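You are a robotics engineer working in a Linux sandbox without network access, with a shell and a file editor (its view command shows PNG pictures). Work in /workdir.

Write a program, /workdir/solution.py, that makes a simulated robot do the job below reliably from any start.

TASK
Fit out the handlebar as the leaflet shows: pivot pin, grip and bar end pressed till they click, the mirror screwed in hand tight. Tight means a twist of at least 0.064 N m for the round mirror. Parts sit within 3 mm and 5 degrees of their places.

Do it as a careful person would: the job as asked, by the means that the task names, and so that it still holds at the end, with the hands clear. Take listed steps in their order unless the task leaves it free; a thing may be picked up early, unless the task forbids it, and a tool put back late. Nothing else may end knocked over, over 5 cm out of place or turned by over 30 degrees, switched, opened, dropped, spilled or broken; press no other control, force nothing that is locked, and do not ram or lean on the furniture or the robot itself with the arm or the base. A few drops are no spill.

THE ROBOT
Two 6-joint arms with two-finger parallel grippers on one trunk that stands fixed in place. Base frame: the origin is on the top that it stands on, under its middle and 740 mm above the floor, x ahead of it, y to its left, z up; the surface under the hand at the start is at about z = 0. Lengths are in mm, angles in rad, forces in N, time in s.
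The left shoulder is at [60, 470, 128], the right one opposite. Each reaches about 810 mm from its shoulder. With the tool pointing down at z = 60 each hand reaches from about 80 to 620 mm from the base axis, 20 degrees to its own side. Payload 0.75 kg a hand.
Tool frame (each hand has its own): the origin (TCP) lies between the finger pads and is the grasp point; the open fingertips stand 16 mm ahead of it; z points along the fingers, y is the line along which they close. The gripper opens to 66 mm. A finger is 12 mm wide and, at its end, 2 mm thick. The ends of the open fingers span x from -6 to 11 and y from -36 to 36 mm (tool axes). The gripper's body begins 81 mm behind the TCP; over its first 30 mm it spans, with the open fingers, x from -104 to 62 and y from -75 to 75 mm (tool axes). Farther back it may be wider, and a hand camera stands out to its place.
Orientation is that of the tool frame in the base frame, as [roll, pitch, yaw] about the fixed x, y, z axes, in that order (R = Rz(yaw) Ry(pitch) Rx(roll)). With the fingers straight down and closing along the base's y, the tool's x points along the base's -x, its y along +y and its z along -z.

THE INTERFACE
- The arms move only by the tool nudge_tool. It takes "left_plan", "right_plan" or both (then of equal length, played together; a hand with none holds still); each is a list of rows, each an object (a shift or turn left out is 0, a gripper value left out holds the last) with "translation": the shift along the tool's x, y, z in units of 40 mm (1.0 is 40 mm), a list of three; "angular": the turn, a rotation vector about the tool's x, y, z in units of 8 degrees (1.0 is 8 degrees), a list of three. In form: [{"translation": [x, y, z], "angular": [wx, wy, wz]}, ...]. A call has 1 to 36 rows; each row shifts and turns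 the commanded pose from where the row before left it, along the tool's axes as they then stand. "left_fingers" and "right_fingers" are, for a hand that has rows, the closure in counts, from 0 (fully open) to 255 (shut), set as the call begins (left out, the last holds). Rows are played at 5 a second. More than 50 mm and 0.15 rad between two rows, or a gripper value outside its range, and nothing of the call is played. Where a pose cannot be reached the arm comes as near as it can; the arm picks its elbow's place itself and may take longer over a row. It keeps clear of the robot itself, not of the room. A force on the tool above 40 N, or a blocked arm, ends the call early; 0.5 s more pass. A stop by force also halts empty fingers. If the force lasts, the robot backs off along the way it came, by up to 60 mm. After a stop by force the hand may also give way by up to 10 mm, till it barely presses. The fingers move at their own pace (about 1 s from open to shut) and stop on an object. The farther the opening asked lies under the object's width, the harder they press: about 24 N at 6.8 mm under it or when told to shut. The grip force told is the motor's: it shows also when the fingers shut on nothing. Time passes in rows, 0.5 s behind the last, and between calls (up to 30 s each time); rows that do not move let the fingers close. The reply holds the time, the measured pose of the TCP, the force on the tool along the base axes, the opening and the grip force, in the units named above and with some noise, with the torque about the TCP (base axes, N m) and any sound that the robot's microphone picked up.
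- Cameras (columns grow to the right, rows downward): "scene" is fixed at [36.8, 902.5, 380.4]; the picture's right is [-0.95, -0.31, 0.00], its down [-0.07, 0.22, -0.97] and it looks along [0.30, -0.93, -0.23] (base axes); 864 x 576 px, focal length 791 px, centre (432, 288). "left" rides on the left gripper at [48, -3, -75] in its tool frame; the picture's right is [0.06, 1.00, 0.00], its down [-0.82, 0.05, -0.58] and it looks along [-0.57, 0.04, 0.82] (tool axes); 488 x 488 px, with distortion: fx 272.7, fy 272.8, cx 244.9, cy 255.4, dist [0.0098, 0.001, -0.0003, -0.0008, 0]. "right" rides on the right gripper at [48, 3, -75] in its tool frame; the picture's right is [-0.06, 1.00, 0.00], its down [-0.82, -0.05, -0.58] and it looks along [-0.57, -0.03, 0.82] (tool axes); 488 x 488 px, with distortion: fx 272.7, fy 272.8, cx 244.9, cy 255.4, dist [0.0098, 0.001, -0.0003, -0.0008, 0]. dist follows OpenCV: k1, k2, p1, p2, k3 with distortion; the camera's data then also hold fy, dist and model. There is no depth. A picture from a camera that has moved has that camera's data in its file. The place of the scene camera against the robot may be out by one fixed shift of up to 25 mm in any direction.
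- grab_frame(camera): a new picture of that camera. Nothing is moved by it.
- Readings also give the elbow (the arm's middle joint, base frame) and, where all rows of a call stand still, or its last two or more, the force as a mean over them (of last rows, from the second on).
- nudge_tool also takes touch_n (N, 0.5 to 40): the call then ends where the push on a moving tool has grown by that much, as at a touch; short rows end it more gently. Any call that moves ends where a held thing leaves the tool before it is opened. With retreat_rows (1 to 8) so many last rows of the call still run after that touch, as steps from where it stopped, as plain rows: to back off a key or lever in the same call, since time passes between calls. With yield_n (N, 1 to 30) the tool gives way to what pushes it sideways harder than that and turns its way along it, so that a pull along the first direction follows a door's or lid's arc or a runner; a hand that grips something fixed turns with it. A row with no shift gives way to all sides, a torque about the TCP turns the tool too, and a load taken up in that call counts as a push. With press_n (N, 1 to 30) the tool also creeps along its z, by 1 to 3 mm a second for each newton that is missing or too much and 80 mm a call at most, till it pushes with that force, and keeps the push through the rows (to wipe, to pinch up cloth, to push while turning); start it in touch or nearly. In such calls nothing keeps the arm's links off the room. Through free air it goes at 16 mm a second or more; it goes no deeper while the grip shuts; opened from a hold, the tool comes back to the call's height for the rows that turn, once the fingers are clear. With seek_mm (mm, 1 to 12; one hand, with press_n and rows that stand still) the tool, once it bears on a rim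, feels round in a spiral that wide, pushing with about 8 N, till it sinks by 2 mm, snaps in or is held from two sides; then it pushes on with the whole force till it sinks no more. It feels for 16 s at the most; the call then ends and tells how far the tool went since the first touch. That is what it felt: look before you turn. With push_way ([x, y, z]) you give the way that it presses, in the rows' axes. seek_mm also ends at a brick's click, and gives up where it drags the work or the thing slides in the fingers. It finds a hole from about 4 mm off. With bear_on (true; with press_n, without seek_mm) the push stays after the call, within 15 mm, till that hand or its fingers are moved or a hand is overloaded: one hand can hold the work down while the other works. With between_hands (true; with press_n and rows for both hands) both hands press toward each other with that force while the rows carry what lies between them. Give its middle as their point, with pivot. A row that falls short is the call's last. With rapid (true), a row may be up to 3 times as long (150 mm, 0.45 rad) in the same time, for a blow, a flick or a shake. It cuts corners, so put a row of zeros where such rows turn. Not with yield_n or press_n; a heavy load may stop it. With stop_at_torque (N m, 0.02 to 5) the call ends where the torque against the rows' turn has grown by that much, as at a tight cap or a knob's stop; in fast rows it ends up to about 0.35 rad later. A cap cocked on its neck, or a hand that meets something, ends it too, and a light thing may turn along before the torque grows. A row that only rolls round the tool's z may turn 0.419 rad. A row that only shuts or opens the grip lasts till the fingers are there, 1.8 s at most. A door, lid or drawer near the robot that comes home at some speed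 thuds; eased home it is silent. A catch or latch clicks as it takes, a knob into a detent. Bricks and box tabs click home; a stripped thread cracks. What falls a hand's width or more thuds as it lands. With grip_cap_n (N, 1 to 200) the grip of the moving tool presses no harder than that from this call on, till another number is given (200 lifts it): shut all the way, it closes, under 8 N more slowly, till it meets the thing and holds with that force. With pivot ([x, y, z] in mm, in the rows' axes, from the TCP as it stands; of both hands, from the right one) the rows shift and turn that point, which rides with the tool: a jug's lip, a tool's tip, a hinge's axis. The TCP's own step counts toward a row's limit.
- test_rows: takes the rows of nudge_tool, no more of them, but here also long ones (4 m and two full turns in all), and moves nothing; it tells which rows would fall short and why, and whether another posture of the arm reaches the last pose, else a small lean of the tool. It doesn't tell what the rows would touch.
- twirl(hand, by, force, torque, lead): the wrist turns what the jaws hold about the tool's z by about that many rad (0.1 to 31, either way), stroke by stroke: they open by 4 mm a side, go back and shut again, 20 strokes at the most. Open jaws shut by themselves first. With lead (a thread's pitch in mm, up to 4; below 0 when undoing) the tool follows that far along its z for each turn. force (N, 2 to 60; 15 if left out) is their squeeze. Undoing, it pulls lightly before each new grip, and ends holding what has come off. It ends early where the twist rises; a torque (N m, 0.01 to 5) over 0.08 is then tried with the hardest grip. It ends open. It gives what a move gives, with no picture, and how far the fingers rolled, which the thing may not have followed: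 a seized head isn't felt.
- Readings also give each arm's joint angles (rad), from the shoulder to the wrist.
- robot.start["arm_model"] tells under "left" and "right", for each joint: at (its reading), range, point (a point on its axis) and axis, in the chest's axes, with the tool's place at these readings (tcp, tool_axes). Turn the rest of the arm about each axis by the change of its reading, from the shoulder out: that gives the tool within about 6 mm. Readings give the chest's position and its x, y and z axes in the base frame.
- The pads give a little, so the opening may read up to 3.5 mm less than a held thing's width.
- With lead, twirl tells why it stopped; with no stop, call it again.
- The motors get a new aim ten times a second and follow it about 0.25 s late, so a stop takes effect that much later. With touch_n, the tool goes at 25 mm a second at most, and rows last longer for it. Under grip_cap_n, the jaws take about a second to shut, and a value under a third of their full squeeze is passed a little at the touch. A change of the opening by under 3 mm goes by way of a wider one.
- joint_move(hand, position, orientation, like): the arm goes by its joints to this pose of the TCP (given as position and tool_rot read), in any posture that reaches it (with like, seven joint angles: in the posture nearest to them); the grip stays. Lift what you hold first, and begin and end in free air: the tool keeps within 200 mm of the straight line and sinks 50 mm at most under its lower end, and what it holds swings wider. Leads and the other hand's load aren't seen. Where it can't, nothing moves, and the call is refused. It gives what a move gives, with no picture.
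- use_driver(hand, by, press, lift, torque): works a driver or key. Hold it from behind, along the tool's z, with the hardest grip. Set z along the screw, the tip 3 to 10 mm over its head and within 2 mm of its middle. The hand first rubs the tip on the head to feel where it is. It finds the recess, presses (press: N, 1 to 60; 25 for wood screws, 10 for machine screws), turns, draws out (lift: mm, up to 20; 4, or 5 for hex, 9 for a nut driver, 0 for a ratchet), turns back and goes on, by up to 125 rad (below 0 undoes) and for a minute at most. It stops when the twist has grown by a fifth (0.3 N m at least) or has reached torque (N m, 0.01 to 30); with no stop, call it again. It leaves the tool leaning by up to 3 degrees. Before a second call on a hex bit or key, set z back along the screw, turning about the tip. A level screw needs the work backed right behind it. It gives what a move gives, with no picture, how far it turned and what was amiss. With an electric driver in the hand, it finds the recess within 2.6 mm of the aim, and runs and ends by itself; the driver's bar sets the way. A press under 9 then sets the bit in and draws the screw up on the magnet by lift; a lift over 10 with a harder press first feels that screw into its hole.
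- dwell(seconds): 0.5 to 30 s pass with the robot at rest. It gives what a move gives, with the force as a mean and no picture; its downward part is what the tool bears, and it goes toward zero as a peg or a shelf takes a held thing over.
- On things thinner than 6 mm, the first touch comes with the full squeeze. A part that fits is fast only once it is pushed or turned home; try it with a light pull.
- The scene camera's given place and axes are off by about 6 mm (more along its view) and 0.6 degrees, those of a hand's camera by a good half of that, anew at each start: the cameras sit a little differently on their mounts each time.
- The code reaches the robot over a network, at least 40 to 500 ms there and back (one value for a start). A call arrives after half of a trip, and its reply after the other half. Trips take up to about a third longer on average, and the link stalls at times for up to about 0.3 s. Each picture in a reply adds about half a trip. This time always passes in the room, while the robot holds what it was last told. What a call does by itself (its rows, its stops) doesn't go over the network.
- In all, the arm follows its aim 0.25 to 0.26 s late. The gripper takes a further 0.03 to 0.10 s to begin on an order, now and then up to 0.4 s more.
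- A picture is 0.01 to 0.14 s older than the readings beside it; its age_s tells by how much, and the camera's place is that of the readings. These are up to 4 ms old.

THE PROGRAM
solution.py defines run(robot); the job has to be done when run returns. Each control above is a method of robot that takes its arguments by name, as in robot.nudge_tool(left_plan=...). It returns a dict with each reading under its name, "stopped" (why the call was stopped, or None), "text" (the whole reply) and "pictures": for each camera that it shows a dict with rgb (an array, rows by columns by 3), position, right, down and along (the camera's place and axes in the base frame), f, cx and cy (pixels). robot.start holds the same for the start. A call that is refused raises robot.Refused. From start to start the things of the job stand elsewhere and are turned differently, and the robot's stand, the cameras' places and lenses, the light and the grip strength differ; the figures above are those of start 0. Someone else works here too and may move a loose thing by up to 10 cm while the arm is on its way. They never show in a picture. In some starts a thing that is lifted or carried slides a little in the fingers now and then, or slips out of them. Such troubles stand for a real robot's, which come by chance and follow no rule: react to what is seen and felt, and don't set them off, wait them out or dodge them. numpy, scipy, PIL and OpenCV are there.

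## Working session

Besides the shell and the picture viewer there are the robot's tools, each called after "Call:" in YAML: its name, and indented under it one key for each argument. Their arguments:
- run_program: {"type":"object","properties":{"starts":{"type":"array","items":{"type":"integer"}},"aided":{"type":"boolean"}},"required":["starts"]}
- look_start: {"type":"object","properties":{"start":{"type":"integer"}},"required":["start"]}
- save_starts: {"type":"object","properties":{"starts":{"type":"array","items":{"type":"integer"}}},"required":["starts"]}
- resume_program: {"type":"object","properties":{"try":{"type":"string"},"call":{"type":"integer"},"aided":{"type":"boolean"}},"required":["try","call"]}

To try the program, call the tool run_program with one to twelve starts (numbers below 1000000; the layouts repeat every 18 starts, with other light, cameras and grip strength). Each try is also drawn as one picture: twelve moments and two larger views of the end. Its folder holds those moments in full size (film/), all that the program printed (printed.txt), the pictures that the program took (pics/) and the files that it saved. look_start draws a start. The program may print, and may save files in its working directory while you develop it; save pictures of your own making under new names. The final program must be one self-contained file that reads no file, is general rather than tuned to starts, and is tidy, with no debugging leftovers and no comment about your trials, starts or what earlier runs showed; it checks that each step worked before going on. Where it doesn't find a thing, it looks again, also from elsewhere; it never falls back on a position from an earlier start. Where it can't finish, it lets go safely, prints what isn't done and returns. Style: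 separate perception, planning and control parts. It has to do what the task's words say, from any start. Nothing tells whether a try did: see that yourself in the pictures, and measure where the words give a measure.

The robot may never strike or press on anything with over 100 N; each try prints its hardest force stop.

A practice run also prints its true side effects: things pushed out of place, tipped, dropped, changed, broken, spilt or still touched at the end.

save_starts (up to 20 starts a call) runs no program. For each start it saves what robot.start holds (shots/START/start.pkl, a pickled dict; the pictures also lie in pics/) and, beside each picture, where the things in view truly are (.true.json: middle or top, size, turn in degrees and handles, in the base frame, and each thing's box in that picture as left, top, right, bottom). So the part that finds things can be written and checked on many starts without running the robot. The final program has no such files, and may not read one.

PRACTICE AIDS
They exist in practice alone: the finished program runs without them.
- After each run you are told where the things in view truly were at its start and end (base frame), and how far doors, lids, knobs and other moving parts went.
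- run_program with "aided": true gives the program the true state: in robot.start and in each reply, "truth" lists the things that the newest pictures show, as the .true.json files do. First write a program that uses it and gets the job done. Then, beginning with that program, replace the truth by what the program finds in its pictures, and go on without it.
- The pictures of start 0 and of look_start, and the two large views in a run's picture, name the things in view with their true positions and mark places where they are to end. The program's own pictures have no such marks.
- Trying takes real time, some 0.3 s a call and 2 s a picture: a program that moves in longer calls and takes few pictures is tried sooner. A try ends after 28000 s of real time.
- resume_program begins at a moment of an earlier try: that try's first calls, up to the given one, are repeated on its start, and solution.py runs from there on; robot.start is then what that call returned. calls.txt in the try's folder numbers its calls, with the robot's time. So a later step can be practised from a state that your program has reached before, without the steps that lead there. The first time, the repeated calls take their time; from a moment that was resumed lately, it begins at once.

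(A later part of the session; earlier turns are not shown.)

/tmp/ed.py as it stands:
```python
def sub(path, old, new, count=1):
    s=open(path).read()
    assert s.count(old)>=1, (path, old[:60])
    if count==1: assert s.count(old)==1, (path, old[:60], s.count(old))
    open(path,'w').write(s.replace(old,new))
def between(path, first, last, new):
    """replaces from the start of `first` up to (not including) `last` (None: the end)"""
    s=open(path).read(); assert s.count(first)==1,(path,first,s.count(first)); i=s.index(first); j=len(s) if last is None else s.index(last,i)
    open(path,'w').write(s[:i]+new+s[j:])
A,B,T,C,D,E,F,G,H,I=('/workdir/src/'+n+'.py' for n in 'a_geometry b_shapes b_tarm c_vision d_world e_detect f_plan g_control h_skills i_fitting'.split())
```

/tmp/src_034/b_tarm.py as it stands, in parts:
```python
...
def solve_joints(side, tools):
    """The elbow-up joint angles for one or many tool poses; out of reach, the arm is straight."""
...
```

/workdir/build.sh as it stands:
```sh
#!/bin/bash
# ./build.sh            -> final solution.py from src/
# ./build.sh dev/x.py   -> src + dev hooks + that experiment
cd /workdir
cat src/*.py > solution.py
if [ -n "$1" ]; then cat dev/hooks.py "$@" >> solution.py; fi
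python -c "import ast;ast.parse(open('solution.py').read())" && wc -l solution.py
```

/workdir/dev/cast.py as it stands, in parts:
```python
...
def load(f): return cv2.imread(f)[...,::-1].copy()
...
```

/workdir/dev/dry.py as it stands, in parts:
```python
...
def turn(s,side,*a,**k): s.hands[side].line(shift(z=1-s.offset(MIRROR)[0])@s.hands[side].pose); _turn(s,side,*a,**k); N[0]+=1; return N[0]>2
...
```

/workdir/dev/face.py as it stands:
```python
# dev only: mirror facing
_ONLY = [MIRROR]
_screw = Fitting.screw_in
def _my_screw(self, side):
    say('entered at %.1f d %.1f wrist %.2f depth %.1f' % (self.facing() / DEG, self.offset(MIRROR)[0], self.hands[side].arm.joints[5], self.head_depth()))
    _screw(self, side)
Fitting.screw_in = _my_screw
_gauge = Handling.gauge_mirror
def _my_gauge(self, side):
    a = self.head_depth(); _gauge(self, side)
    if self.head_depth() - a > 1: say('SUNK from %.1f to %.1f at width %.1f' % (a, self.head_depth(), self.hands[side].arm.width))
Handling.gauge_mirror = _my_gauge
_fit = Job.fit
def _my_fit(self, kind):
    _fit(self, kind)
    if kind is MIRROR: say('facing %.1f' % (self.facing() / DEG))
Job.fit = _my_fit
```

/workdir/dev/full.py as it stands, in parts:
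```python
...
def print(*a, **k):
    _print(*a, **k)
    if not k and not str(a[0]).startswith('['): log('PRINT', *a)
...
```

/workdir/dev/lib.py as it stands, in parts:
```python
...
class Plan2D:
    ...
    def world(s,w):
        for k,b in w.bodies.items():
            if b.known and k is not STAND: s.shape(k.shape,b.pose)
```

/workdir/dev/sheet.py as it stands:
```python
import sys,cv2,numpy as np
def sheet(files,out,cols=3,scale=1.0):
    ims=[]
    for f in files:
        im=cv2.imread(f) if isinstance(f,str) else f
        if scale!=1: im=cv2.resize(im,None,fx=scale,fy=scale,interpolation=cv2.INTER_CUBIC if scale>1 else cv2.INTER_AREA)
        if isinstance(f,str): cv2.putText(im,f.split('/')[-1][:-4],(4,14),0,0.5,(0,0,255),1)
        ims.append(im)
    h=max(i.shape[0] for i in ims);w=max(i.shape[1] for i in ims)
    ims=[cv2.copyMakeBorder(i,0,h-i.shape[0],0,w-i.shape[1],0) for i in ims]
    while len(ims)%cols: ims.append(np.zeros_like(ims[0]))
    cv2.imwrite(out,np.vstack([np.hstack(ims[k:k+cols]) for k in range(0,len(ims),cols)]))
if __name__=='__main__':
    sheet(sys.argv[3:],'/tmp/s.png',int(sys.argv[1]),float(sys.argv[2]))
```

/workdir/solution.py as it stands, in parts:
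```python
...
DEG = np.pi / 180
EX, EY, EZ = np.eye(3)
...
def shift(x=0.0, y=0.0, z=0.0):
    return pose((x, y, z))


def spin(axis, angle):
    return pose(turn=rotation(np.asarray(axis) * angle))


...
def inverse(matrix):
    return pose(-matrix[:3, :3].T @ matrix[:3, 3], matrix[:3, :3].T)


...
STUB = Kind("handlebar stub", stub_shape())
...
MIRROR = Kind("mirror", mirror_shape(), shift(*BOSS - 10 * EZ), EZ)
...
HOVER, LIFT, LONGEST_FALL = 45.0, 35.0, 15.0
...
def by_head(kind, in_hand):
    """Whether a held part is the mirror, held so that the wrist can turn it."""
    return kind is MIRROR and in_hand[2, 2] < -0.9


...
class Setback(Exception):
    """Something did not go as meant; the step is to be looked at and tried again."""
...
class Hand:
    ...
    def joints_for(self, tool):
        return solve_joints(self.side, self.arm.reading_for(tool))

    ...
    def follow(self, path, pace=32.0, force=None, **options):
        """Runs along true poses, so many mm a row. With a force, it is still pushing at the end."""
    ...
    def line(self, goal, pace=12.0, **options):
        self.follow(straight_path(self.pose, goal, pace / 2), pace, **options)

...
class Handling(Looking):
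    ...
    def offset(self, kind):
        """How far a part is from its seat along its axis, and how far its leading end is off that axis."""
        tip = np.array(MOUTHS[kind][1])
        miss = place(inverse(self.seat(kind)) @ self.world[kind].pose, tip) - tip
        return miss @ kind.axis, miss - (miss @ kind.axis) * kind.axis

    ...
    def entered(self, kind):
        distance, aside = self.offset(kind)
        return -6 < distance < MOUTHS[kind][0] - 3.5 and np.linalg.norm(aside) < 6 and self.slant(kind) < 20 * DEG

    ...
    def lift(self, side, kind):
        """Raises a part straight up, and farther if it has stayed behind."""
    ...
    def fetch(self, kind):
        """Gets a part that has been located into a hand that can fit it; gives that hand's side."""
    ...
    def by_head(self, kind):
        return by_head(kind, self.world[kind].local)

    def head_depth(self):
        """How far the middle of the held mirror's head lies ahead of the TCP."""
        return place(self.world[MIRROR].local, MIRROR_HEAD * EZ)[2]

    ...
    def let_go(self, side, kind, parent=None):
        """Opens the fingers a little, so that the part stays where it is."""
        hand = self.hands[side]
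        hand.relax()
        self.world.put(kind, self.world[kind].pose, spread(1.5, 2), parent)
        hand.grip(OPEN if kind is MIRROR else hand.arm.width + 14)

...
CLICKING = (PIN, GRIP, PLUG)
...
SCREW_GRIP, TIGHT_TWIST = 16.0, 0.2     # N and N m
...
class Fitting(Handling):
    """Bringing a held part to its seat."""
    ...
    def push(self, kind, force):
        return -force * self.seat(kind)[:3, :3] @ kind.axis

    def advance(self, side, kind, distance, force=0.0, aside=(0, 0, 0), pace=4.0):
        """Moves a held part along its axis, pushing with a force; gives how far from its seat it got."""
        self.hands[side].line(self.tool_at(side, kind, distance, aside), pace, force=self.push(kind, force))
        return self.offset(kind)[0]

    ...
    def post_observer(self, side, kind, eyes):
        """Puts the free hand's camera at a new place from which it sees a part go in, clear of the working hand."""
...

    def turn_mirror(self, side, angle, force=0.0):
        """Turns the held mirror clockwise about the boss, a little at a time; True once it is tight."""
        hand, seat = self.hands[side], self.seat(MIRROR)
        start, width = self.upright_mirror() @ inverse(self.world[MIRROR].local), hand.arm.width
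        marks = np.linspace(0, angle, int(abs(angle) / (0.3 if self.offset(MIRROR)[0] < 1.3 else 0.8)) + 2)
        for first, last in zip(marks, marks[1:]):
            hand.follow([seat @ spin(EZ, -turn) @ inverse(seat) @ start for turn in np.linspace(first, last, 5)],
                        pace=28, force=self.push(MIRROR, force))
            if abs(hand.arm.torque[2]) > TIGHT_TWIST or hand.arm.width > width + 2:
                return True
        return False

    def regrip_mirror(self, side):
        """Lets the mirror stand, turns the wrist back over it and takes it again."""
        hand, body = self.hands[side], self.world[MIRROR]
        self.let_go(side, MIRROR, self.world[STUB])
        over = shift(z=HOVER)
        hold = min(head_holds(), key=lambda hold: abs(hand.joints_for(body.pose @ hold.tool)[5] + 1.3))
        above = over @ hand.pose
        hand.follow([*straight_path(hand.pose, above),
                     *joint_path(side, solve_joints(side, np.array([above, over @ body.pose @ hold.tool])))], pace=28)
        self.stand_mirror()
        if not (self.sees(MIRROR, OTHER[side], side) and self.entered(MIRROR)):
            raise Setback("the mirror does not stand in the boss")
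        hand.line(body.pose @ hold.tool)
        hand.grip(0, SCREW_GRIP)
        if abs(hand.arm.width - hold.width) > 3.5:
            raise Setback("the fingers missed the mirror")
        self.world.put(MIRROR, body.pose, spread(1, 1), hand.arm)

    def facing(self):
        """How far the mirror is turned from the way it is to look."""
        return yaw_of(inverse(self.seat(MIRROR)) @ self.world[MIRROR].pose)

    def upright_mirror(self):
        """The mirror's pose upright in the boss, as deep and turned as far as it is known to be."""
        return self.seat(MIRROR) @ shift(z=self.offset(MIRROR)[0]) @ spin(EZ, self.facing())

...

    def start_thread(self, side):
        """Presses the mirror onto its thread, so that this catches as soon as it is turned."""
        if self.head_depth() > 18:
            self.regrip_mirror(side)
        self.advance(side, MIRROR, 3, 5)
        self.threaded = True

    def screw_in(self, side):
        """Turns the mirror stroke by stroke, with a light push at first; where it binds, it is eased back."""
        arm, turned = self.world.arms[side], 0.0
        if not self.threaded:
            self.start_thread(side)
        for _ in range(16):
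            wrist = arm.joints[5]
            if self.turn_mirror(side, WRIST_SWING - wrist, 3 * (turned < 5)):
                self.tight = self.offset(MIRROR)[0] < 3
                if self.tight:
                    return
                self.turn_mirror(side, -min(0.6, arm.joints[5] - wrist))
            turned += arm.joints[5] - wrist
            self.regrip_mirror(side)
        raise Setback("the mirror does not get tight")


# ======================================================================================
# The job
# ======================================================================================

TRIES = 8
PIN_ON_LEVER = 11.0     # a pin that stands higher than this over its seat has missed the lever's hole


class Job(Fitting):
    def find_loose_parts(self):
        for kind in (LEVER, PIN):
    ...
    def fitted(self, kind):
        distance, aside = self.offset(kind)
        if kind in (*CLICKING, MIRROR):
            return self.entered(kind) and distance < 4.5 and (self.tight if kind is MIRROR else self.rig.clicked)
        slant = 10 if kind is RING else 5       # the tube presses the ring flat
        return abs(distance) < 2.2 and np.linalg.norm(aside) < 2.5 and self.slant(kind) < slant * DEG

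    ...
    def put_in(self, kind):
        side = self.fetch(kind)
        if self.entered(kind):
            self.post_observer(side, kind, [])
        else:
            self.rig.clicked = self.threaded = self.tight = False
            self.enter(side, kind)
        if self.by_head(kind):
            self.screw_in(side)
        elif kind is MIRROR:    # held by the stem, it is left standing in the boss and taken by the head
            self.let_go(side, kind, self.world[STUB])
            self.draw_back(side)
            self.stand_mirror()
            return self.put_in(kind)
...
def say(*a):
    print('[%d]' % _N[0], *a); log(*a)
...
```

```bash
cd /workdir; for s in 74 68 67; do echo == $s; grep -A9 "entered at" runs/031_start$s/log.txt | grep -v "see \|> " | sed 's/ R \[.*//' | cut -c1-230 | head -22; done; python - <<'E'
import pickle,sys
exec(open('/workdir/dev/lib.py').read())
D=pickle.load(open('/workdir/runs/031_start74/joints.pkl','rb'))
L=[d for d in D if d[0]=='left']
for i,(s,c,r,f,t) in enumerate(L):
    if abs(t[2])>.12: print(i, solve_joints('left',c).round(2), solve_joints('left',r).round(2), f, t)
E
```

```text
== 74
[121 421s] entered at -119.7 d 5.2 wrist 2.52
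[122 423s]    call nudge_tool L [266.4, 61.0, 235.7] [7.0, -9.9, 7.1] 19.2
[122 423s] adv to 3.0 f 5 mirror d 5.2 aside [1.1 1.  0. ] ang [ 0.2 -0.5  0. ] F [10.  6.  7.] w 19.2
[123 426s] REPLY nudge_tool ['stopped in row 8 (left hand): the arm was blocked; the commanded pose is now the measured one']
[123 426s]    call nudge_tool L [271.7, 58.9, 235.7] [6.1, -1.8, 1.1] 28.4
[123 426s] PRINT fit the mirror: a move ended early (stopped in row 8 (left hand): the arm was blocked; the commanded pose is now the measured one)
[124 428s]    call dwell L [271.7, 58.8, 235.7] [4.5, -1.8, 1.8] 28.0
[125 431s]    call nudge_tool L [262.8, 60.6, 269.6] [-4.6, 9.2, -8.4] 19.2
[125 431s] adv to 32.0 f 0 mirror d 39.0 aside [ 1.  -3.3  0. ] ang [ 0.1 -0.9  0. ] F [-9. -4. -8.] w 19.2
--
[151 504s] entered at -119.7 d 4.8 wrist 2.53
[152 506s]    call nudge_tool L [270.9, 58.9, 237.1] [3.6, -7.0, 1.6] 19.2
[152 506s] adv to 3.0 f 5 mirror d 4.9 aside [0.6 0.6 0. ] ang [ 0.2 -0.5  0. ] F [7. 3. 2.] w 19.2
[153 509s] REPLY nudge_tool ['stopped in row 8 (left hand): the arm was blocked; the commanded pose is now the measured one']
[153 509s]    call nudge_tool L [275.3, 57.3, 237.2] [6.4, -1.4, -1.0] 27.2
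[153 509s] PRINT fit the mirror: a move ended early (stopped in row 8 (left hand): the arm was blocked; the commanded pose is now the measured one)
[154 511s]    call dwell L [275.3, 57.2, 237.2] [4.7, -1.6, -0.4] 26.8
[155 513s]    call nudge_tool L [266.6, 60.2, 271.1] [-4.9, 9.1, -7.6] 20.0
[155 513s] adv to 32.0 f 0 mirror d 38.8 aside [ 0.7 -4.1  0. ] ang [ 0.4 -0.5  0. ] F [-9. -4. -8.] w 20.0
--
[184 576s] entered at -124.4 d 5.5 wrist 2.54
[185 578s]    call nudge_tool L [275.4, 54.9, 237.5] [8.7, -11.7, 7.0] 20.0
== 68
[81 294s] entered at -119.0 d 5.1 wrist 2.51
[82 296s]    call nudge_tool L [257.2, 73.6, 231.8] [-3.3, 8.0, 4.7] 19.7
[82 296s] adv to 3.0 f 5 mirror d 5.2 aside [-0.  -0.5  0. ] ang [ 0.1 -0.4  0. ] F [-8. -3.  5.] w 19.7
[83 298s] REPLY nudge_tool ['stopped in row 8 (left hand): the arm was blocked; the commanded pose is now the measured one']
[83 298s]    call nudge_tool L [258.8, 71.8, 231.6] [-2.6, 5.7, 5.0] 24.8
[83 298s] PRINT fit the mirror: a move ended early (stopped in row 8 (left hand): the arm was blocked; the commanded pose is now the measured one)
[84 301s]    call dwell L [258.5, 72.5, 231.7] [1.5, -0.3, 1.3] 19.7
[85 302s]    call nudge_tool L [258.6, 72.7, 231.7] [3.1, -3.5, -2.7] 19.7
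[86 303s]    call dwell L [258.5, 72.7, 232.0] [0.8, -1.4, -3.8] 19.7
--
[89 316s] entered at -91.6 d 8.4 wrist 2.02
[90 318s]    call nudge_tool L [258.3, 73.2, 231.8] [0.9, -1.4, 5.2] 19.4
[90 319s] adv to 3.0 f 5 mirror d 5.3 aside [-1.4 -0.1  0. ] ang [-0.  -0.1  0. ] F [1. 1. 5.] w 19.4
[91 321s]    call nudge_tool L [256.5, 71.5, 236.7] [-4.2, 9.9, -5.6] 19.4
[92 323s]    call nudge_tool L [257.9, 71.5, 236.3] [-4.0, 9.5, -6.6] 19.4
[92 323s] turned [-1.58  3.  ] False tz [-0.17 -0.03 -0.01] mirror d 9.3 aside [ 0.1 -2.9  0. ] ang [-0.  -0.3  0. ] F [-10.  -4.  -7.] w 19.4
[93 324s]    call dwell L [258.0, 71.5, 236.5] [-3.6, 10.0, -6.0] 19.4
--
[181 558s] entered at -120.7 d 5.3 wrist -0.63
[182 559s]    call nudge_tool L [258.6, 72.5, 239.4] [2.5, -1.1, 20.1] 19.4
[182 559s] adv to 3.0 f 5 mirror d 5.4 aside [0.  0.2 0. ] ang [ 0.  -0.2  0. ] F [ 1.  2. 20.] w 19.4
[183 561s] REPLY nudge_tool ['stopped in row 8 (left hand): the arm was blocked; the commanded pose is now the measured one']
== 67
[91 318s] entered at -30.7 d 4.9 wrist 0.88
[92 321s]    call nudge_tool L [243.9, 55.3, 239.7] [-0.2, 4.0, -1.8] 25.2
[92 321s] turned [-0.54  3.  ] True tz [-0.21 -0.16 -1.7 ] mirror d 4.3 aside [ 3.6 -0.5  0. ] ang [ 0.3 -0.3  0. ] F [-4.  0. -2.] w 25.2
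[93 322s]    call dwell L [243.9, 55.3, 239.7] [0.2, 2.9, -1.7] 25.2
11 [-0.85  0.85  0.7   0.11  1.13  2.18] [-0.85  0.88  0.69  0.1   1.13  2.17] [  7.1 -10.    1.6] [1.04 0.11 0.47]
13 [-1.26  0.34  1.5   0.44  1.51  0.19] [-1.26  0.36  1.5   0.44  1.51  0.19] [ 2.8 -3.2 -2.8] [ 0.1  -0.09  0.16]
21 [-1.03  0.14  1.79 -0.12  1.02  0.55] [-1.01  0.19  1.79 -0.11  1.02  0.56] [11.5 -9.1 -7.6] [ 0.06  0.2  -0.2 ]
52 [-1.09  0.39  0.93 -0.01  1.8   2.54] [-1.09  0.43  0.94 -0.01  1.8   2.54] [  5.9 -13.3   4.8] [ 0.56  0.06 -0.14]
61 [-1.06  0.49  0.83 -0.07  1.88  2.47] [-1.06  0.49  0.84 -0.07  1.88  2.48] [-4.8 10.7 -3.5] [-0.27 -0.13 -0.14]
156 [-1.08  0.36  1.04 -0.02  1.75  0.47] [-1.08  0.36  1.05 -0.02  1.74  0.46] [-5.3  7.9  0. ] [-0.29 -0.16  0.13]
157 [-1.08  0.36  1.03 -0.02  1.75  0.75] [-1.08  0.36  1.05 -0.02  1.74  0.73] [-5.3  8.3 -0.5] [-0.2  -0.18  0.34]
```

```bash
cd /workdir; python - <<'E'
exec(open('/tmp/ed.py').read())
between(I,'''    def turn_mirror(self''','''        over = shift(z=HOVER)''','''    def turn_mirror(self, side, angle, force=0.0):
        """Turns the held mirror clockwise about the boss, a little at a time; True where that gets hard."""
        hand, seat, distance = self.hands[side], self.seat(MIRROR), self.offset(MIRROR)[0]
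        start, width = self.upright_mirror() @ inverse(self.world[MIRROR].local), hand.arm.width
        near_end = distance < 1.3 if angle > 0 else distance > 3.5
        marks = np.linspace(0, angle, int(abs(angle) / (0.3 if near_end else 0.8)) + 2)
        for first, last in zip(marks, marks[1:]):
            hand.follow([seat @ spin(EZ, -turn) @ inverse(seat) @ start for turn in np.linspace(first, last, 5)],
                        pace=28, force=self.push(MIRROR, force))
            if abs(hand.arm.torque[2]) > TIGHT_TWIST or hand.arm.width > width + 2:
                return True
        return False

    def regrip_mirror(self, side, wrist=-1.3):
        """Lets the mirror stand, turns the wrist over it to near an angle and takes it again."""
        hand, body = self.hands[side], self.world[MIRROR]
        self.let_go(side, MIRROR, self.world[STUB])
''')
sub(I,"hand.joints_for(body.pose @ hold.tool)[5] + 1.3))","hand.joints_for(body.pose @ hold.tool)[5] - wrist))")
between(I,'''    def start_thread(self''','''    def screw_in(''','''    def start_thread(self, side):
        """Presses the mirror onto its thread. If it has sunk in the fingers, it is taken anew after a first turn."""
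        self.advance(side, MIRROR, 3, 5)
        self.threaded = True
        if self.head_depth() > 18:
            self.turn_mirror(side, 0.7, 3)
            self.regrip_mirror(side)

''')
sub(I,'''        raise Setback("the mirror does not get tight")
''','''        raise Setback("the mirror does not get tight")

    def unscrew(self, side):
        """Turns the mirror back under a light pull till it comes free, and lifts it out."""
        self.post_observer(side, MIRROR, [])
        self.tight = False
        for _ in range(14):
            self.turn_mirror(side, min(-np.pi / 2 - self.world.arms[side].joints[5], -0.1), -5)
            if not self.entered(MIRROR):
                return self.lift(side, MIRROR)
            self.regrip_mirror(side, np.pi / 2)
        raise Setback("the mirror does not come out")
''')
sub(I,'''        if kind in (*CLICKING, MIRROR):
            return self.entered(kind) and distance < 4.5 and (self.tight if kind is MIRROR else self.rig.clicked)
''','''        if kind in (*CLICKING, MIRROR):
            fast = self.tight and abs(self.facing()) < FACING_LIMIT if kind is MIRROR else self.rig.clicked
            return self.entered(kind) and distance < 4.5 and fast
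''')
sub(I,'''        side = self.fetch(kind)
        if self.entered(kind):
''','''        side = self.fetch(kind)
        if self.by_head(kind) and self.tight:       # its thread has caught late, so it looks the wrong way
            self.unscrew(side)
        if self.entered(kind):
''')
sub(I,'''TRIES = 8
''','''TRIES = 8
FACING_LIMIT = 4.2 * DEG
''')
E
./build.sh; awk 'length>120' solution.py; python dev/names.py solution.py | tail -3
cat > dev/late.py <<'E'
# dev only: makes the thread catch late the first time (variants by chance), to practise the unscrewing
_LATE = []
_st0 = Fitting.start_thread
def _my_start(self, side):
    if not _LATE:
        _LATE.append(1); self.advance(side, MIRROR, 3, 5); self.hands[side].line(shift(z=2.5) @ self.hands[side].pose, 2); say('pulled to d %.1f' % self.offset(MIRROR)[0])
    _st0(self, side)
Fitting.start_thread = _my_start
_uns = Fitting.unscrew
def _my_uns(self, side):
    say('unscrew from facing %.1f' % (self.facing() / DEG)); _uns(self, side); say('unscrewed, d %.1f' % self.offset(MIRROR)[0])
Fitting.unscrew = _my_uns
E
./build.sh dev/full.py dev/face.py dev/late.py
```

```text
2819 solution.py
unused globals []
unused methods []
long lines []
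2996 solution.py
```

Call:
run_program:
  starts: [88,89,90,91,92,93,94,95]

```text
start 88: the program ran to its end; ended at 3118 s after 1552 calls; force stops 0; side effects: none; picture: runs/036_start88/film.png
truly, at the start (base frame, mm): handlebar stub middle [234.0, -5.0, 57.0], turned 165.0 degrees; brake lever middle [300.0, 422.0, 15.0], turned 167.0 degrees; blue thrust ring middle [138.0, -237.0, 30.0], turned -42.0 degrees; throttle tube middle [224.0, -278.0, 31.0], turned -60.0 degrees; pivot pin middle [365.0, 231.0, 26.0], turned 126.0 degrees; hand grip middle [307.0, -259.0, 35.0], turned 111.0 degrees; red bar end middle [160.0, -336.0, 29.0], turned 103.0 degrees; round mirror middle [373.0, 310.0, 95.0], turned -100.0 degrees; grip board middle [244.0, -274.0, 12.0], turned -77.0 degrees; handlebar leaflet middle [573.0, 47.0, 133.0], turned -91.0 degrees; lever board middle [288.0, 325.0, 17.0], turned -100.0 degrees
truly, at the end (base frame, mm): handlebar stub middle [237.0, 10.0, 57.0], turned -81.0 degrees; brake lever middle [300.0, 422.0, 15.0], turned 167.0 degrees; blue thrust ring middle [138.0, -237.0, 30.0], turned -42.0 degrees; throttle tube middle [224.0, -278.0, 31.0], turned -60.0 degrees; pivot pin middle [365.0, 231.0, 26.0], turned 126.0 degrees; hand grip middle [307.0, -259.0, 35.0], turned 111.0 degrees; red bar end middle [160.0, -336.0, 29.0], turned 103.0 degrees; round mirror middle [226.0, 82.0, 190.0], turned -155.0 degrees; lever board middle [288.0, 325.0, 17.0], turned -100.0 degrees; grip board middle [244.0, -274.0, 12.0], turned -77.0 degrees
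[111] entered at 0.2 d 5.9 wrist 0.28 depth 6.0
[113] pulled to d 6.2
fit the mirror: the mirror is not home
[248] unscrew from facing -14.9
fit the mirror: the mirror does not come out
[478] entered at -74.4 d 5.1 wrist 1.58 depth 6.0
fit the mirror: the mirror is not home
[608] unscrew from facing -89.0
fit the mirror: the mirror does not come out
[829] entered at 105.4 d 5.2 wrist 1.57 depth 7.2
fit the mirror: the mirror is not home
[963] unscrew from facing 91.1
fit the mirror: the mirror does not come out
[1195] entered at 105.5 d 5.8 wrist 1.58 depth 9.3
fit the mirror: the mirror is not home
[1331] unscrew from facing 90.0
fit the mirror: the mirror does not come out
Not done: fit the mirror; check the lever

start 89: the program ran to its end; ended at 448 s after 206 calls; force stops 0; side effects: none; picture: runs/036_start89/film.png
truly, at the start (base frame, mm): handlebar stub middle [233.0, -33.0, 57.0], turned -53.0 degrees; brake lever middle [413.0, 140.0, 11.0], turned -86.0 degrees; blue thrust ring middle [231.0, -294.0, 30.0], turned -55.0 degrees; throttle tube middle [306.0, -354.0, 31.0], turned -73.0 degrees; pivot pin middle [140.0, 273.0, 17.0], turned -117.0 degrees; hand grip middle [391.0, -354.0, 35.0], turned 98.0 degrees; red bar end middle [231.0, -396.0, 29.0], turned 90.0 degrees; round mirror middle [415.0, 307.0, 95.0], turned -89.0 degrees; grip board middle [326.0, -355.0, 12.0], turned -90.0 degrees; lever board middle [329.0, 305.0, 17.0], turned -89.0 degrees; teal t-shirt middle [465.0, 792.0, 38.0], its own corners (two of the hem, then the upper outer ends) [[337.0, 841.0, 6.0], [407.0, 684.0, 6.0], [484.0, 711.0, 18.0], [428.0, 845.0, 5.0]], the middle of its top edge [508.0, 710.0, 8.0], 13% lying open; washing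 basket middle [343.0, 784.0, 43.0], turned -90.0 degrees; handlebar leaflet middle [599.0, -90.0, 133.0], turned -95.0 degrees; teal t-shirt middle [213.0, 782.0, 40.0], its own corners (two of the hem, then the upper outer ends) [[278.0, 802.0, 6.0], [266.0, 812.0, 6.0], [298.0, 777.0, 5.0], [249.0, 897.0, 44.0]], the middle of its top edge [165.0, 814.0, 80.0], 12% lying open
truly, at the end (base frame, mm): handlebar stub middle [251.0, -8.0, 57.0], turned -87.0 degrees; brake lever middle [413.0, 140.0, 11.0], turned -86.0 degrees; blue thrust ring middle [231.0, -294.0, 30.0], turned -55.0 degrees; throttle tube middle [306.0, -354.0, 31.0], turned -73.0 degrees; pivot pin middle [140.0, 273.0, 17.0], turned -117.0 degrees; hand grip middle [391.0, -354.0, 35.0], turned 98.0 degrees; red bar end middle [231.0, -396.0, 29.0], turned 90.0 degrees; round mirror middle [248.0, 66.0, 185.0], turned -87.0 degrees; grip board middle [326.0, -355.0, 12.0], turned -90.0 degrees; lever board middle [329.0, 305.0, 17.0], turned -89.0 degrees
[88] entered at 0.2 d 4.8 wrist 0.49 depth 4.9
[90] pulled to d 4.7
[204] facing 0.2
The handlebar is fitted out.

start 90: the program ran to its end; ended at 1738 s after 895 calls; force stops 0; side effects: none; picture: runs/036_start90/film.png
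truly, at the start (base frame, mm): handlebar stub middle [308.0, -34.0, 57.0], turned 89.0 degrees; brake lever middle [171.0, 174.0, 6.0], turned 118.0 degrees; blue thrust ring middle [230.0, -299.0, 30.0], turned -61.0 degrees; throttle tube middle [297.0, -367.0, 31.0], turned -80.0 degrees; hand grip middle [381.0, -376.0, 35.0], turned 91.0 degrees; red bar end middle [217.0, -400.0, 29.0], turned 83.0 degrees; round mirror middle [384.0, 302.0, 95.0], turned -77.0 degrees; grip board middle [317.0, -370.0, 12.0], turned -97.0 degrees; lever board middle [300.0, 283.0, 17.0], turned -77.0 degrees; teal t-shirt middle [465.0, 742.0, 38.0], its own corners (two of the hem, then the upper outer ends) [[337.0, 791.0, 6.0], [407.0, 634.0, 6.0], [484.0, 661.0, 18.0], [428.0, 795.0, 5.0]], the middle of its top edge [508.0, 660.0, 8.0], 13% lying open; washing basket middle [343.0, 734.0, 43.0], turned -90.0 degrees; teal t-shirt middle [213.0, 732.0, 40.0], its own corners (two of the hem, then the upper outer ends) [[278.0, 752.0, 6.0], [266.0, 762.0, 6.0], [298.0, 727.0, 5.0], [249.0, 847.0, 44.0]], the middle of its top edge [165.0, 764.0, 80.0], 12% lying open
truly, at the end (base frame, mm): handlebar stub middle [253.0, -40.0, 57.0], turned -74.0 degrees; brake lever middle [171.0, 174.0, 6.0], turned 118.0 degrees; blue thrust ring middle [230.0, -299.0, 30.0], turned -61.0 degrees; throttle tube middle [297.0, -367.0, 31.0], turned -80.0 degrees; hand grip middle [381.0, -376.0, 35.0], turned 91.0 degrees; red bar end middle [217.0, -400.0, 29.0], turned 83.0 degrees; round mirror middle [234.0, 31.0, 185.0], turned -75.0 degrees; grip board middle [317.0, -370.0, 12.0], turned -97.0 degrees; lever board middle [300.0, 284.0, 17.0], turned -77.0 degrees; teal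 t-shirt middle [213.0, 732.0, 40.0], its own corners (two of the hem, then the upper outer ends) [[278.0, 752.0, 6.0], [266.0, 762.0, 6.0], [298.0, 727.0, 5.0], [249.0, 847.0, 44.0]], the middle of its top edge [165.0, 764.0, 80.0], 12% lying open; washing basket middle [343.0, 734.0, 43.0], turned -90.0 degrees
[115] entered at 0.6 d 4.9 wrist 0.09 depth 5.8
[117] pulled to d 7.0
fit the mirror: the mirror is not home
[257] unscrew from facing -14.2
fit the mirror: the mirror does not come out
[480] entered at -84.3 d 4.7 wrist 1.57 depth 4.8
fit the mirror: the mirror is not home
[616] unscrew from facing -99.5
[748] unscrewed, d 40.8
[773] entered at 0.8 d 4.9 wrist 0.09 depth 4.5
[893] facing 0.4
The handlebar is fitted out.

start 91: the program ran to its end; ended at 1131 s after 502 calls; force stops 0; side effects: none; picture: runs/036_start91/film.png
truly, at the start (base frame, mm): handlebar stub middle [270.0, -20.0, 57.0], turned 126.0 degrees; brake lever middle [154.0, 292.0, 12.0], turned 21.0 degrees; blue thrust ring middle [199.0, -270.0, 30.0], turned -62.0 degrees; throttle tube middle [265.0, -340.0, 31.0], turned -81.0 degrees; pivot pin middle [300.0, 403.0, 26.0], turned 30.0 degrees; hand grip middle [349.0, -351.0, 35.0], turned 90.0 degrees; red bar end middle [185.0, -371.0, 29.0], turned 82.0 degrees; round mirror middle [342.0, 315.0, 95.0], turned -84.0 degrees; grip board middle [285.0, -343.0, 12.0], turned -98.0 degrees; handlebar leaflet middle [556.0, 44.0, 133.0], turned -85.0 degrees; lever board middle [257.0, 305.0, 17.0], turned -84.0 degrees
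truly, at the end (base frame, mm): handlebar stub middle [255.0, -3.0, 57.0], turned -99.0 degrees; brake lever middle [154.0, 292.0, 12.0], turned 21.0 degrees; blue thrust ring middle [199.0, -270.0, 30.0], turned -62.0 degrees; throttle tube middle [265.0, -340.0, 31.0], turned -81.0 degrees; pivot pin middle [300.0, 403.0, 26.0], turned 30.0 degrees; hand grip middle [349.0, -351.0, 35.0], turned 90.0 degrees; red bar end middle [185.0, -371.0, 29.0], turned 82.0 degrees; round mirror middle [267.0, 70.0, 185.0], turned -99.0 degrees; grip board middle [285.0, -343.0, 12.0], turned -98.0 degrees; lever board middle [257.0, 305.0, 17.0], turned -84.0 degrees
[92] entered at -0.1 d 5.0 wrist 0.59 depth 5.7
[94] pulled to d 8.1
fit the mirror: the mirror is not home
[225] unscrew from facing -15.1
[360] unscrewed, d 36.5
[394] entered at 0.3 d 5.9 wrist -2.54 depth 10.5
[500] facing -0.1
The handlebar is fitted out.

start 92: the program ran to its end; ended at 483 s after 232 calls; force stops 0; side effects: none; picture: runs/036_start92/film.png
truly, at the start (base frame, mm): handlebar stub middle [389.0, -33.0, 57.0], turned -172.0 degrees; brake lever middle [231.0, 328.0, 12.0], turned 179.0 degrees; blue thrust ring middle [303.0, -232.0, 30.0], turned -73.0 degrees; throttle tube middle [355.0, -312.0, 31.0], turned -91.0 degrees; pivot pin middle [267.0, 144.0, 17.0], turned -106.0 degrees; hand grip middle [436.0, -338.0, 35.0], turned 80.0 degrees; red bar end middle [271.0, -329.0, 29.0], turned 72.0 degrees; round mirror middle [462.0, 322.0, 95.0], turned -93.0 degrees; grip board middle [374.0, -319.0, 12.0], turned -108.0 degrees; lever board middle [376.0, 326.0, 17.0], turned -93.0 degrees; handlebar leaflet middle [668.0, 3.0, 133.0], turned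 -88.0 degrees
truly, at the end (base frame, mm): handlebar stub middle [246.0, -9.0, 57.0], turned -86.0 degrees; brake lever middle [231.0, 328.0, 12.0], turned 179.0 degrees; blue thrust ring middle [303.0, -232.0, 30.0], turned -73.0 degrees; throttle tube middle [355.0, -312.0, 31.0], turned -91.0 degrees; pivot pin middle [267.0, 144.0, 17.0], turned -106.0 degrees; hand grip middle [436.0, -338.0, 35.0], turned 80.0 degrees; red bar end middle [271.0, -329.0, 29.0], turned 72.0 degrees; round mirror middle [241.0, 65.0, 185.0], turned -87.0 degrees; lever board middle [376.0, 326.0, 17.0], turned -93.0 degrees; grip board middle [374.0, -319.0, 12.0], turned -108.0 degrees
[108] entered at -0.2 d 4.9 wrist 0.39 depth 5.3
[110] pulled to d 4.8
[230] facing -1.3
The handlebar is fitted out.

start 93: the program ran to its end; ended at 429 s after 216 calls; force stops 0; side effects: none; picture: runs/036_start93/film.png
truly, at the start (base frame, mm): handlebar stub middle [291.0, -20.0, 57.0], turned -164.0 degrees; brake lever middle [160.0, 159.0, 6.0], turned -169.0 degrees; blue thrust ring middle [229.0, -300.0, 30.0], turned -50.0 degrees; throttle tube middle [309.0, -353.0, 31.0], turned -68.0 degrees; hand grip middle [393.0, -345.0, 35.0], turned 103.0 degrees; red bar end middle [237.0, -402.0, 29.0], turned 95.0 degrees; round mirror middle [415.0, 339.0, 95.0], turned -84.0 degrees; grip board middle [329.0, -352.0, 12.0], turned -85.0 degrees; handlebar leaflet middle [598.0, 33.0, 133.0], turned -90.0 degrees; lever board middle [329.0, 330.0, 17.0], turned -84.0 degrees
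truly, at the end (base frame, mm): handlebar stub middle [258.0, -20.0, 57.0], turned -89.0 degrees; brake lever middle [160.0, 159.0, 6.0], turned -169.0 degrees; blue thrust ring middle [229.0, -300.0, 30.0], turned -50.0 degrees; throttle tube middle [309.0, -353.0, 31.0], turned -68.0 degrees; hand grip middle [393.0, -345.0, 35.0], turned 103.0 degrees; red bar end middle [237.0, -402.0, 29.0], turned 95.0 degrees; round mirror middle [258.0, 54.0, 185.0], turned -89.0 degrees; grip board middle [329.0, -352.0, 12.0], turned -85.0 degrees; lever board middle [329.0, 330.0, 17.0], turned -84.0 degrees
[92] entered at -0.2 d 4.6 wrist 0.37 depth 6.2
[94] pulled to d 4.5
[214] facing 0.1
The handlebar is fitted out.

start 94: the program ran to its end; ended at 400 s after 203 calls; force stops 0; side effects: none; picture: runs/036_start94/film.png
truly, at the start (base frame, mm): handlebar stub middle [275.0, -51.0, 57.0], turned -146.0 degrees; brake lever middle [301.0, 270.0, 22.0], turned -55.0 degrees; blue thrust ring middle [201.0, -306.0, 30.0], turned -49.0 degrees; throttle tube middle [281.0, -358.0, 31.0], turned -67.0 degrees; pivot pin middle [183.0, 99.0, 17.0], turned -53.0 degrees; hand grip middle [366.0, -349.0, 35.0], turned 104.0 degrees; red bar end middle [211.0, -408.0, 29.0], turned 95.0 degrees; round mirror middle [407.0, 269.0, 95.0], turned -101.0 degrees; grip board middle [301.0, -357.0, 12.0], turned -85.0 degrees; lever board middle [323.0, 285.0, 17.0], turned -101.0 degrees; teal t-shirt middle [213.0, 732.0, 40.0], its own corners (two of the hem, then the upper outer ends) [[278.0, 752.0, 6.0], [266.0, 762.0, 6.0], [298.0, 727.0, 5.0], [249.0, 847.0, 44.0]], the middle of its top edge [165.0, 764.0, 80.0], 12% lying open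; washing basket middle [343.0, 734.0, 43.0], turned -90.0 degrees; teal t-shirt middle [465.0, 742.0, 38.0], its own corners (two of the hem, then the upper outer ends) [[337.0, 791.0, 6.0], [407.0, 634.0, 6.0], [484.0, 661.0, 18.0], [428.0, 795.0, 5.0]], the middle of its top edge [508.0, 660.0, 8.0], 13% lying open
truly, at the end (base frame, mm): handlebar stub middle [262.0, -4.0, 57.0], turned -99.0 degrees; brake lever middle [331.0, 261.0, 15.0], turned -55.0 degrees; blue thrust ring middle [201.0, -306.0, 30.0], turned -49.0 degrees; throttle tube middle [281.0, -358.0, 31.0], turned -67.0 degrees; pivot pin middle [183.0, 99.0, 17.0], turned -53.0 degrees; hand grip middle [366.0, -349.0, 35.0], turned 104.0 degrees; red bar end middle [211.0, -408.0, 29.0], turned 95.0 degrees; round mirror middle [275.0, 69.0, 185.0], turned -99.0 degrees; grip board middle [301.0, -357.0, 12.0], turned -85.0 degrees; lever board middle [323.0, 285.0, 17.0], turned -101.0 degrees
[91] entered at 0.0 d 5.0 wrist 0.74 depth 4.9
[93] pulled to d 9.9
[201] facing 0.0
The handlebar is fitted out.

start 95: the program ran to its end; ended at 1440 s after 684 calls; force stops 0; side effects: none; picture: runs/036_start95/film.png
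truly, at the start (base frame, mm): handlebar stub middle [378.0, 99.0, 57.0], turned -8.0 degrees; brake lever middle [348.0, 365.0, 24.0], turned 101.0 degrees; blue thrust ring middle [250.0, -280.0, 30.0], turned -33.0 degrees; throttle tube middle [341.0, -308.0, 31.0], turned -52.0 degrees; pivot pin middle [526.0, 302.0, 17.0], turned 145.0 degrees; hand grip middle [420.0, -277.0, 35.0], turned 119.0 degrees; red bar end middle [287.0, -375.0, 29.0], turned 111.0 degrees; round mirror middle [464.0, 312.0, 95.0], turned -90.0 degrees; grip board middle [360.0, -302.0, 12.0], turned -69.0 degrees; lever board middle [378.0, 312.0, 17.0], turned -90.0 degrees; handlebar leaflet middle [675.0, 43.0, 133.0], turned -89.0 degrees
truly, at the end (base frame, mm): handlebar stub middle [253.0, -13.0, 57.0], turned -84.0 degrees; brake lever middle [348.0, 365.0, 24.0], turned 100.0 degrees; blue thrust ring middle [250.0, -280.0, 30.0], turned -33.0 degrees; throttle tube middle [341.0, -308.0, 31.0], turned -52.0 degrees; pivot pin middle [526.0, 302.0, 17.0], turned 145.0 degrees; hand grip middle [420.0, -277.0, 35.0], turned 119.0 degrees; red bar end middle [287.0, -375.0, 29.0], turned 111.0 degrees; round mirror middle [247.0, 61.0, 185.0], turned -85.0 degrees; grip board middle [360.0, -302.0, 12.0], turned -69.0 degrees; lever board middle [378.0, 312.0, 17.0], turned -90.0 degrees
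[81] entered at -0.2 d 5.7 wrist 0.32 depth 5.9
[83] pulled to d 8.0
fit the mirror: the mirror is not home
[217] unscrew from facing -15.1
fit the mirror: the mirror does not come out
[440] entered at -71.5 d 4.7 wrist 1.57 depth 2.4
fit the mirror: the mirror does not stand in the boss
[561] entered at -0.2 d 4.6 wrist 0.31 depth 3.5
[682] facing -1.0
The handlebar is fitted out.
```

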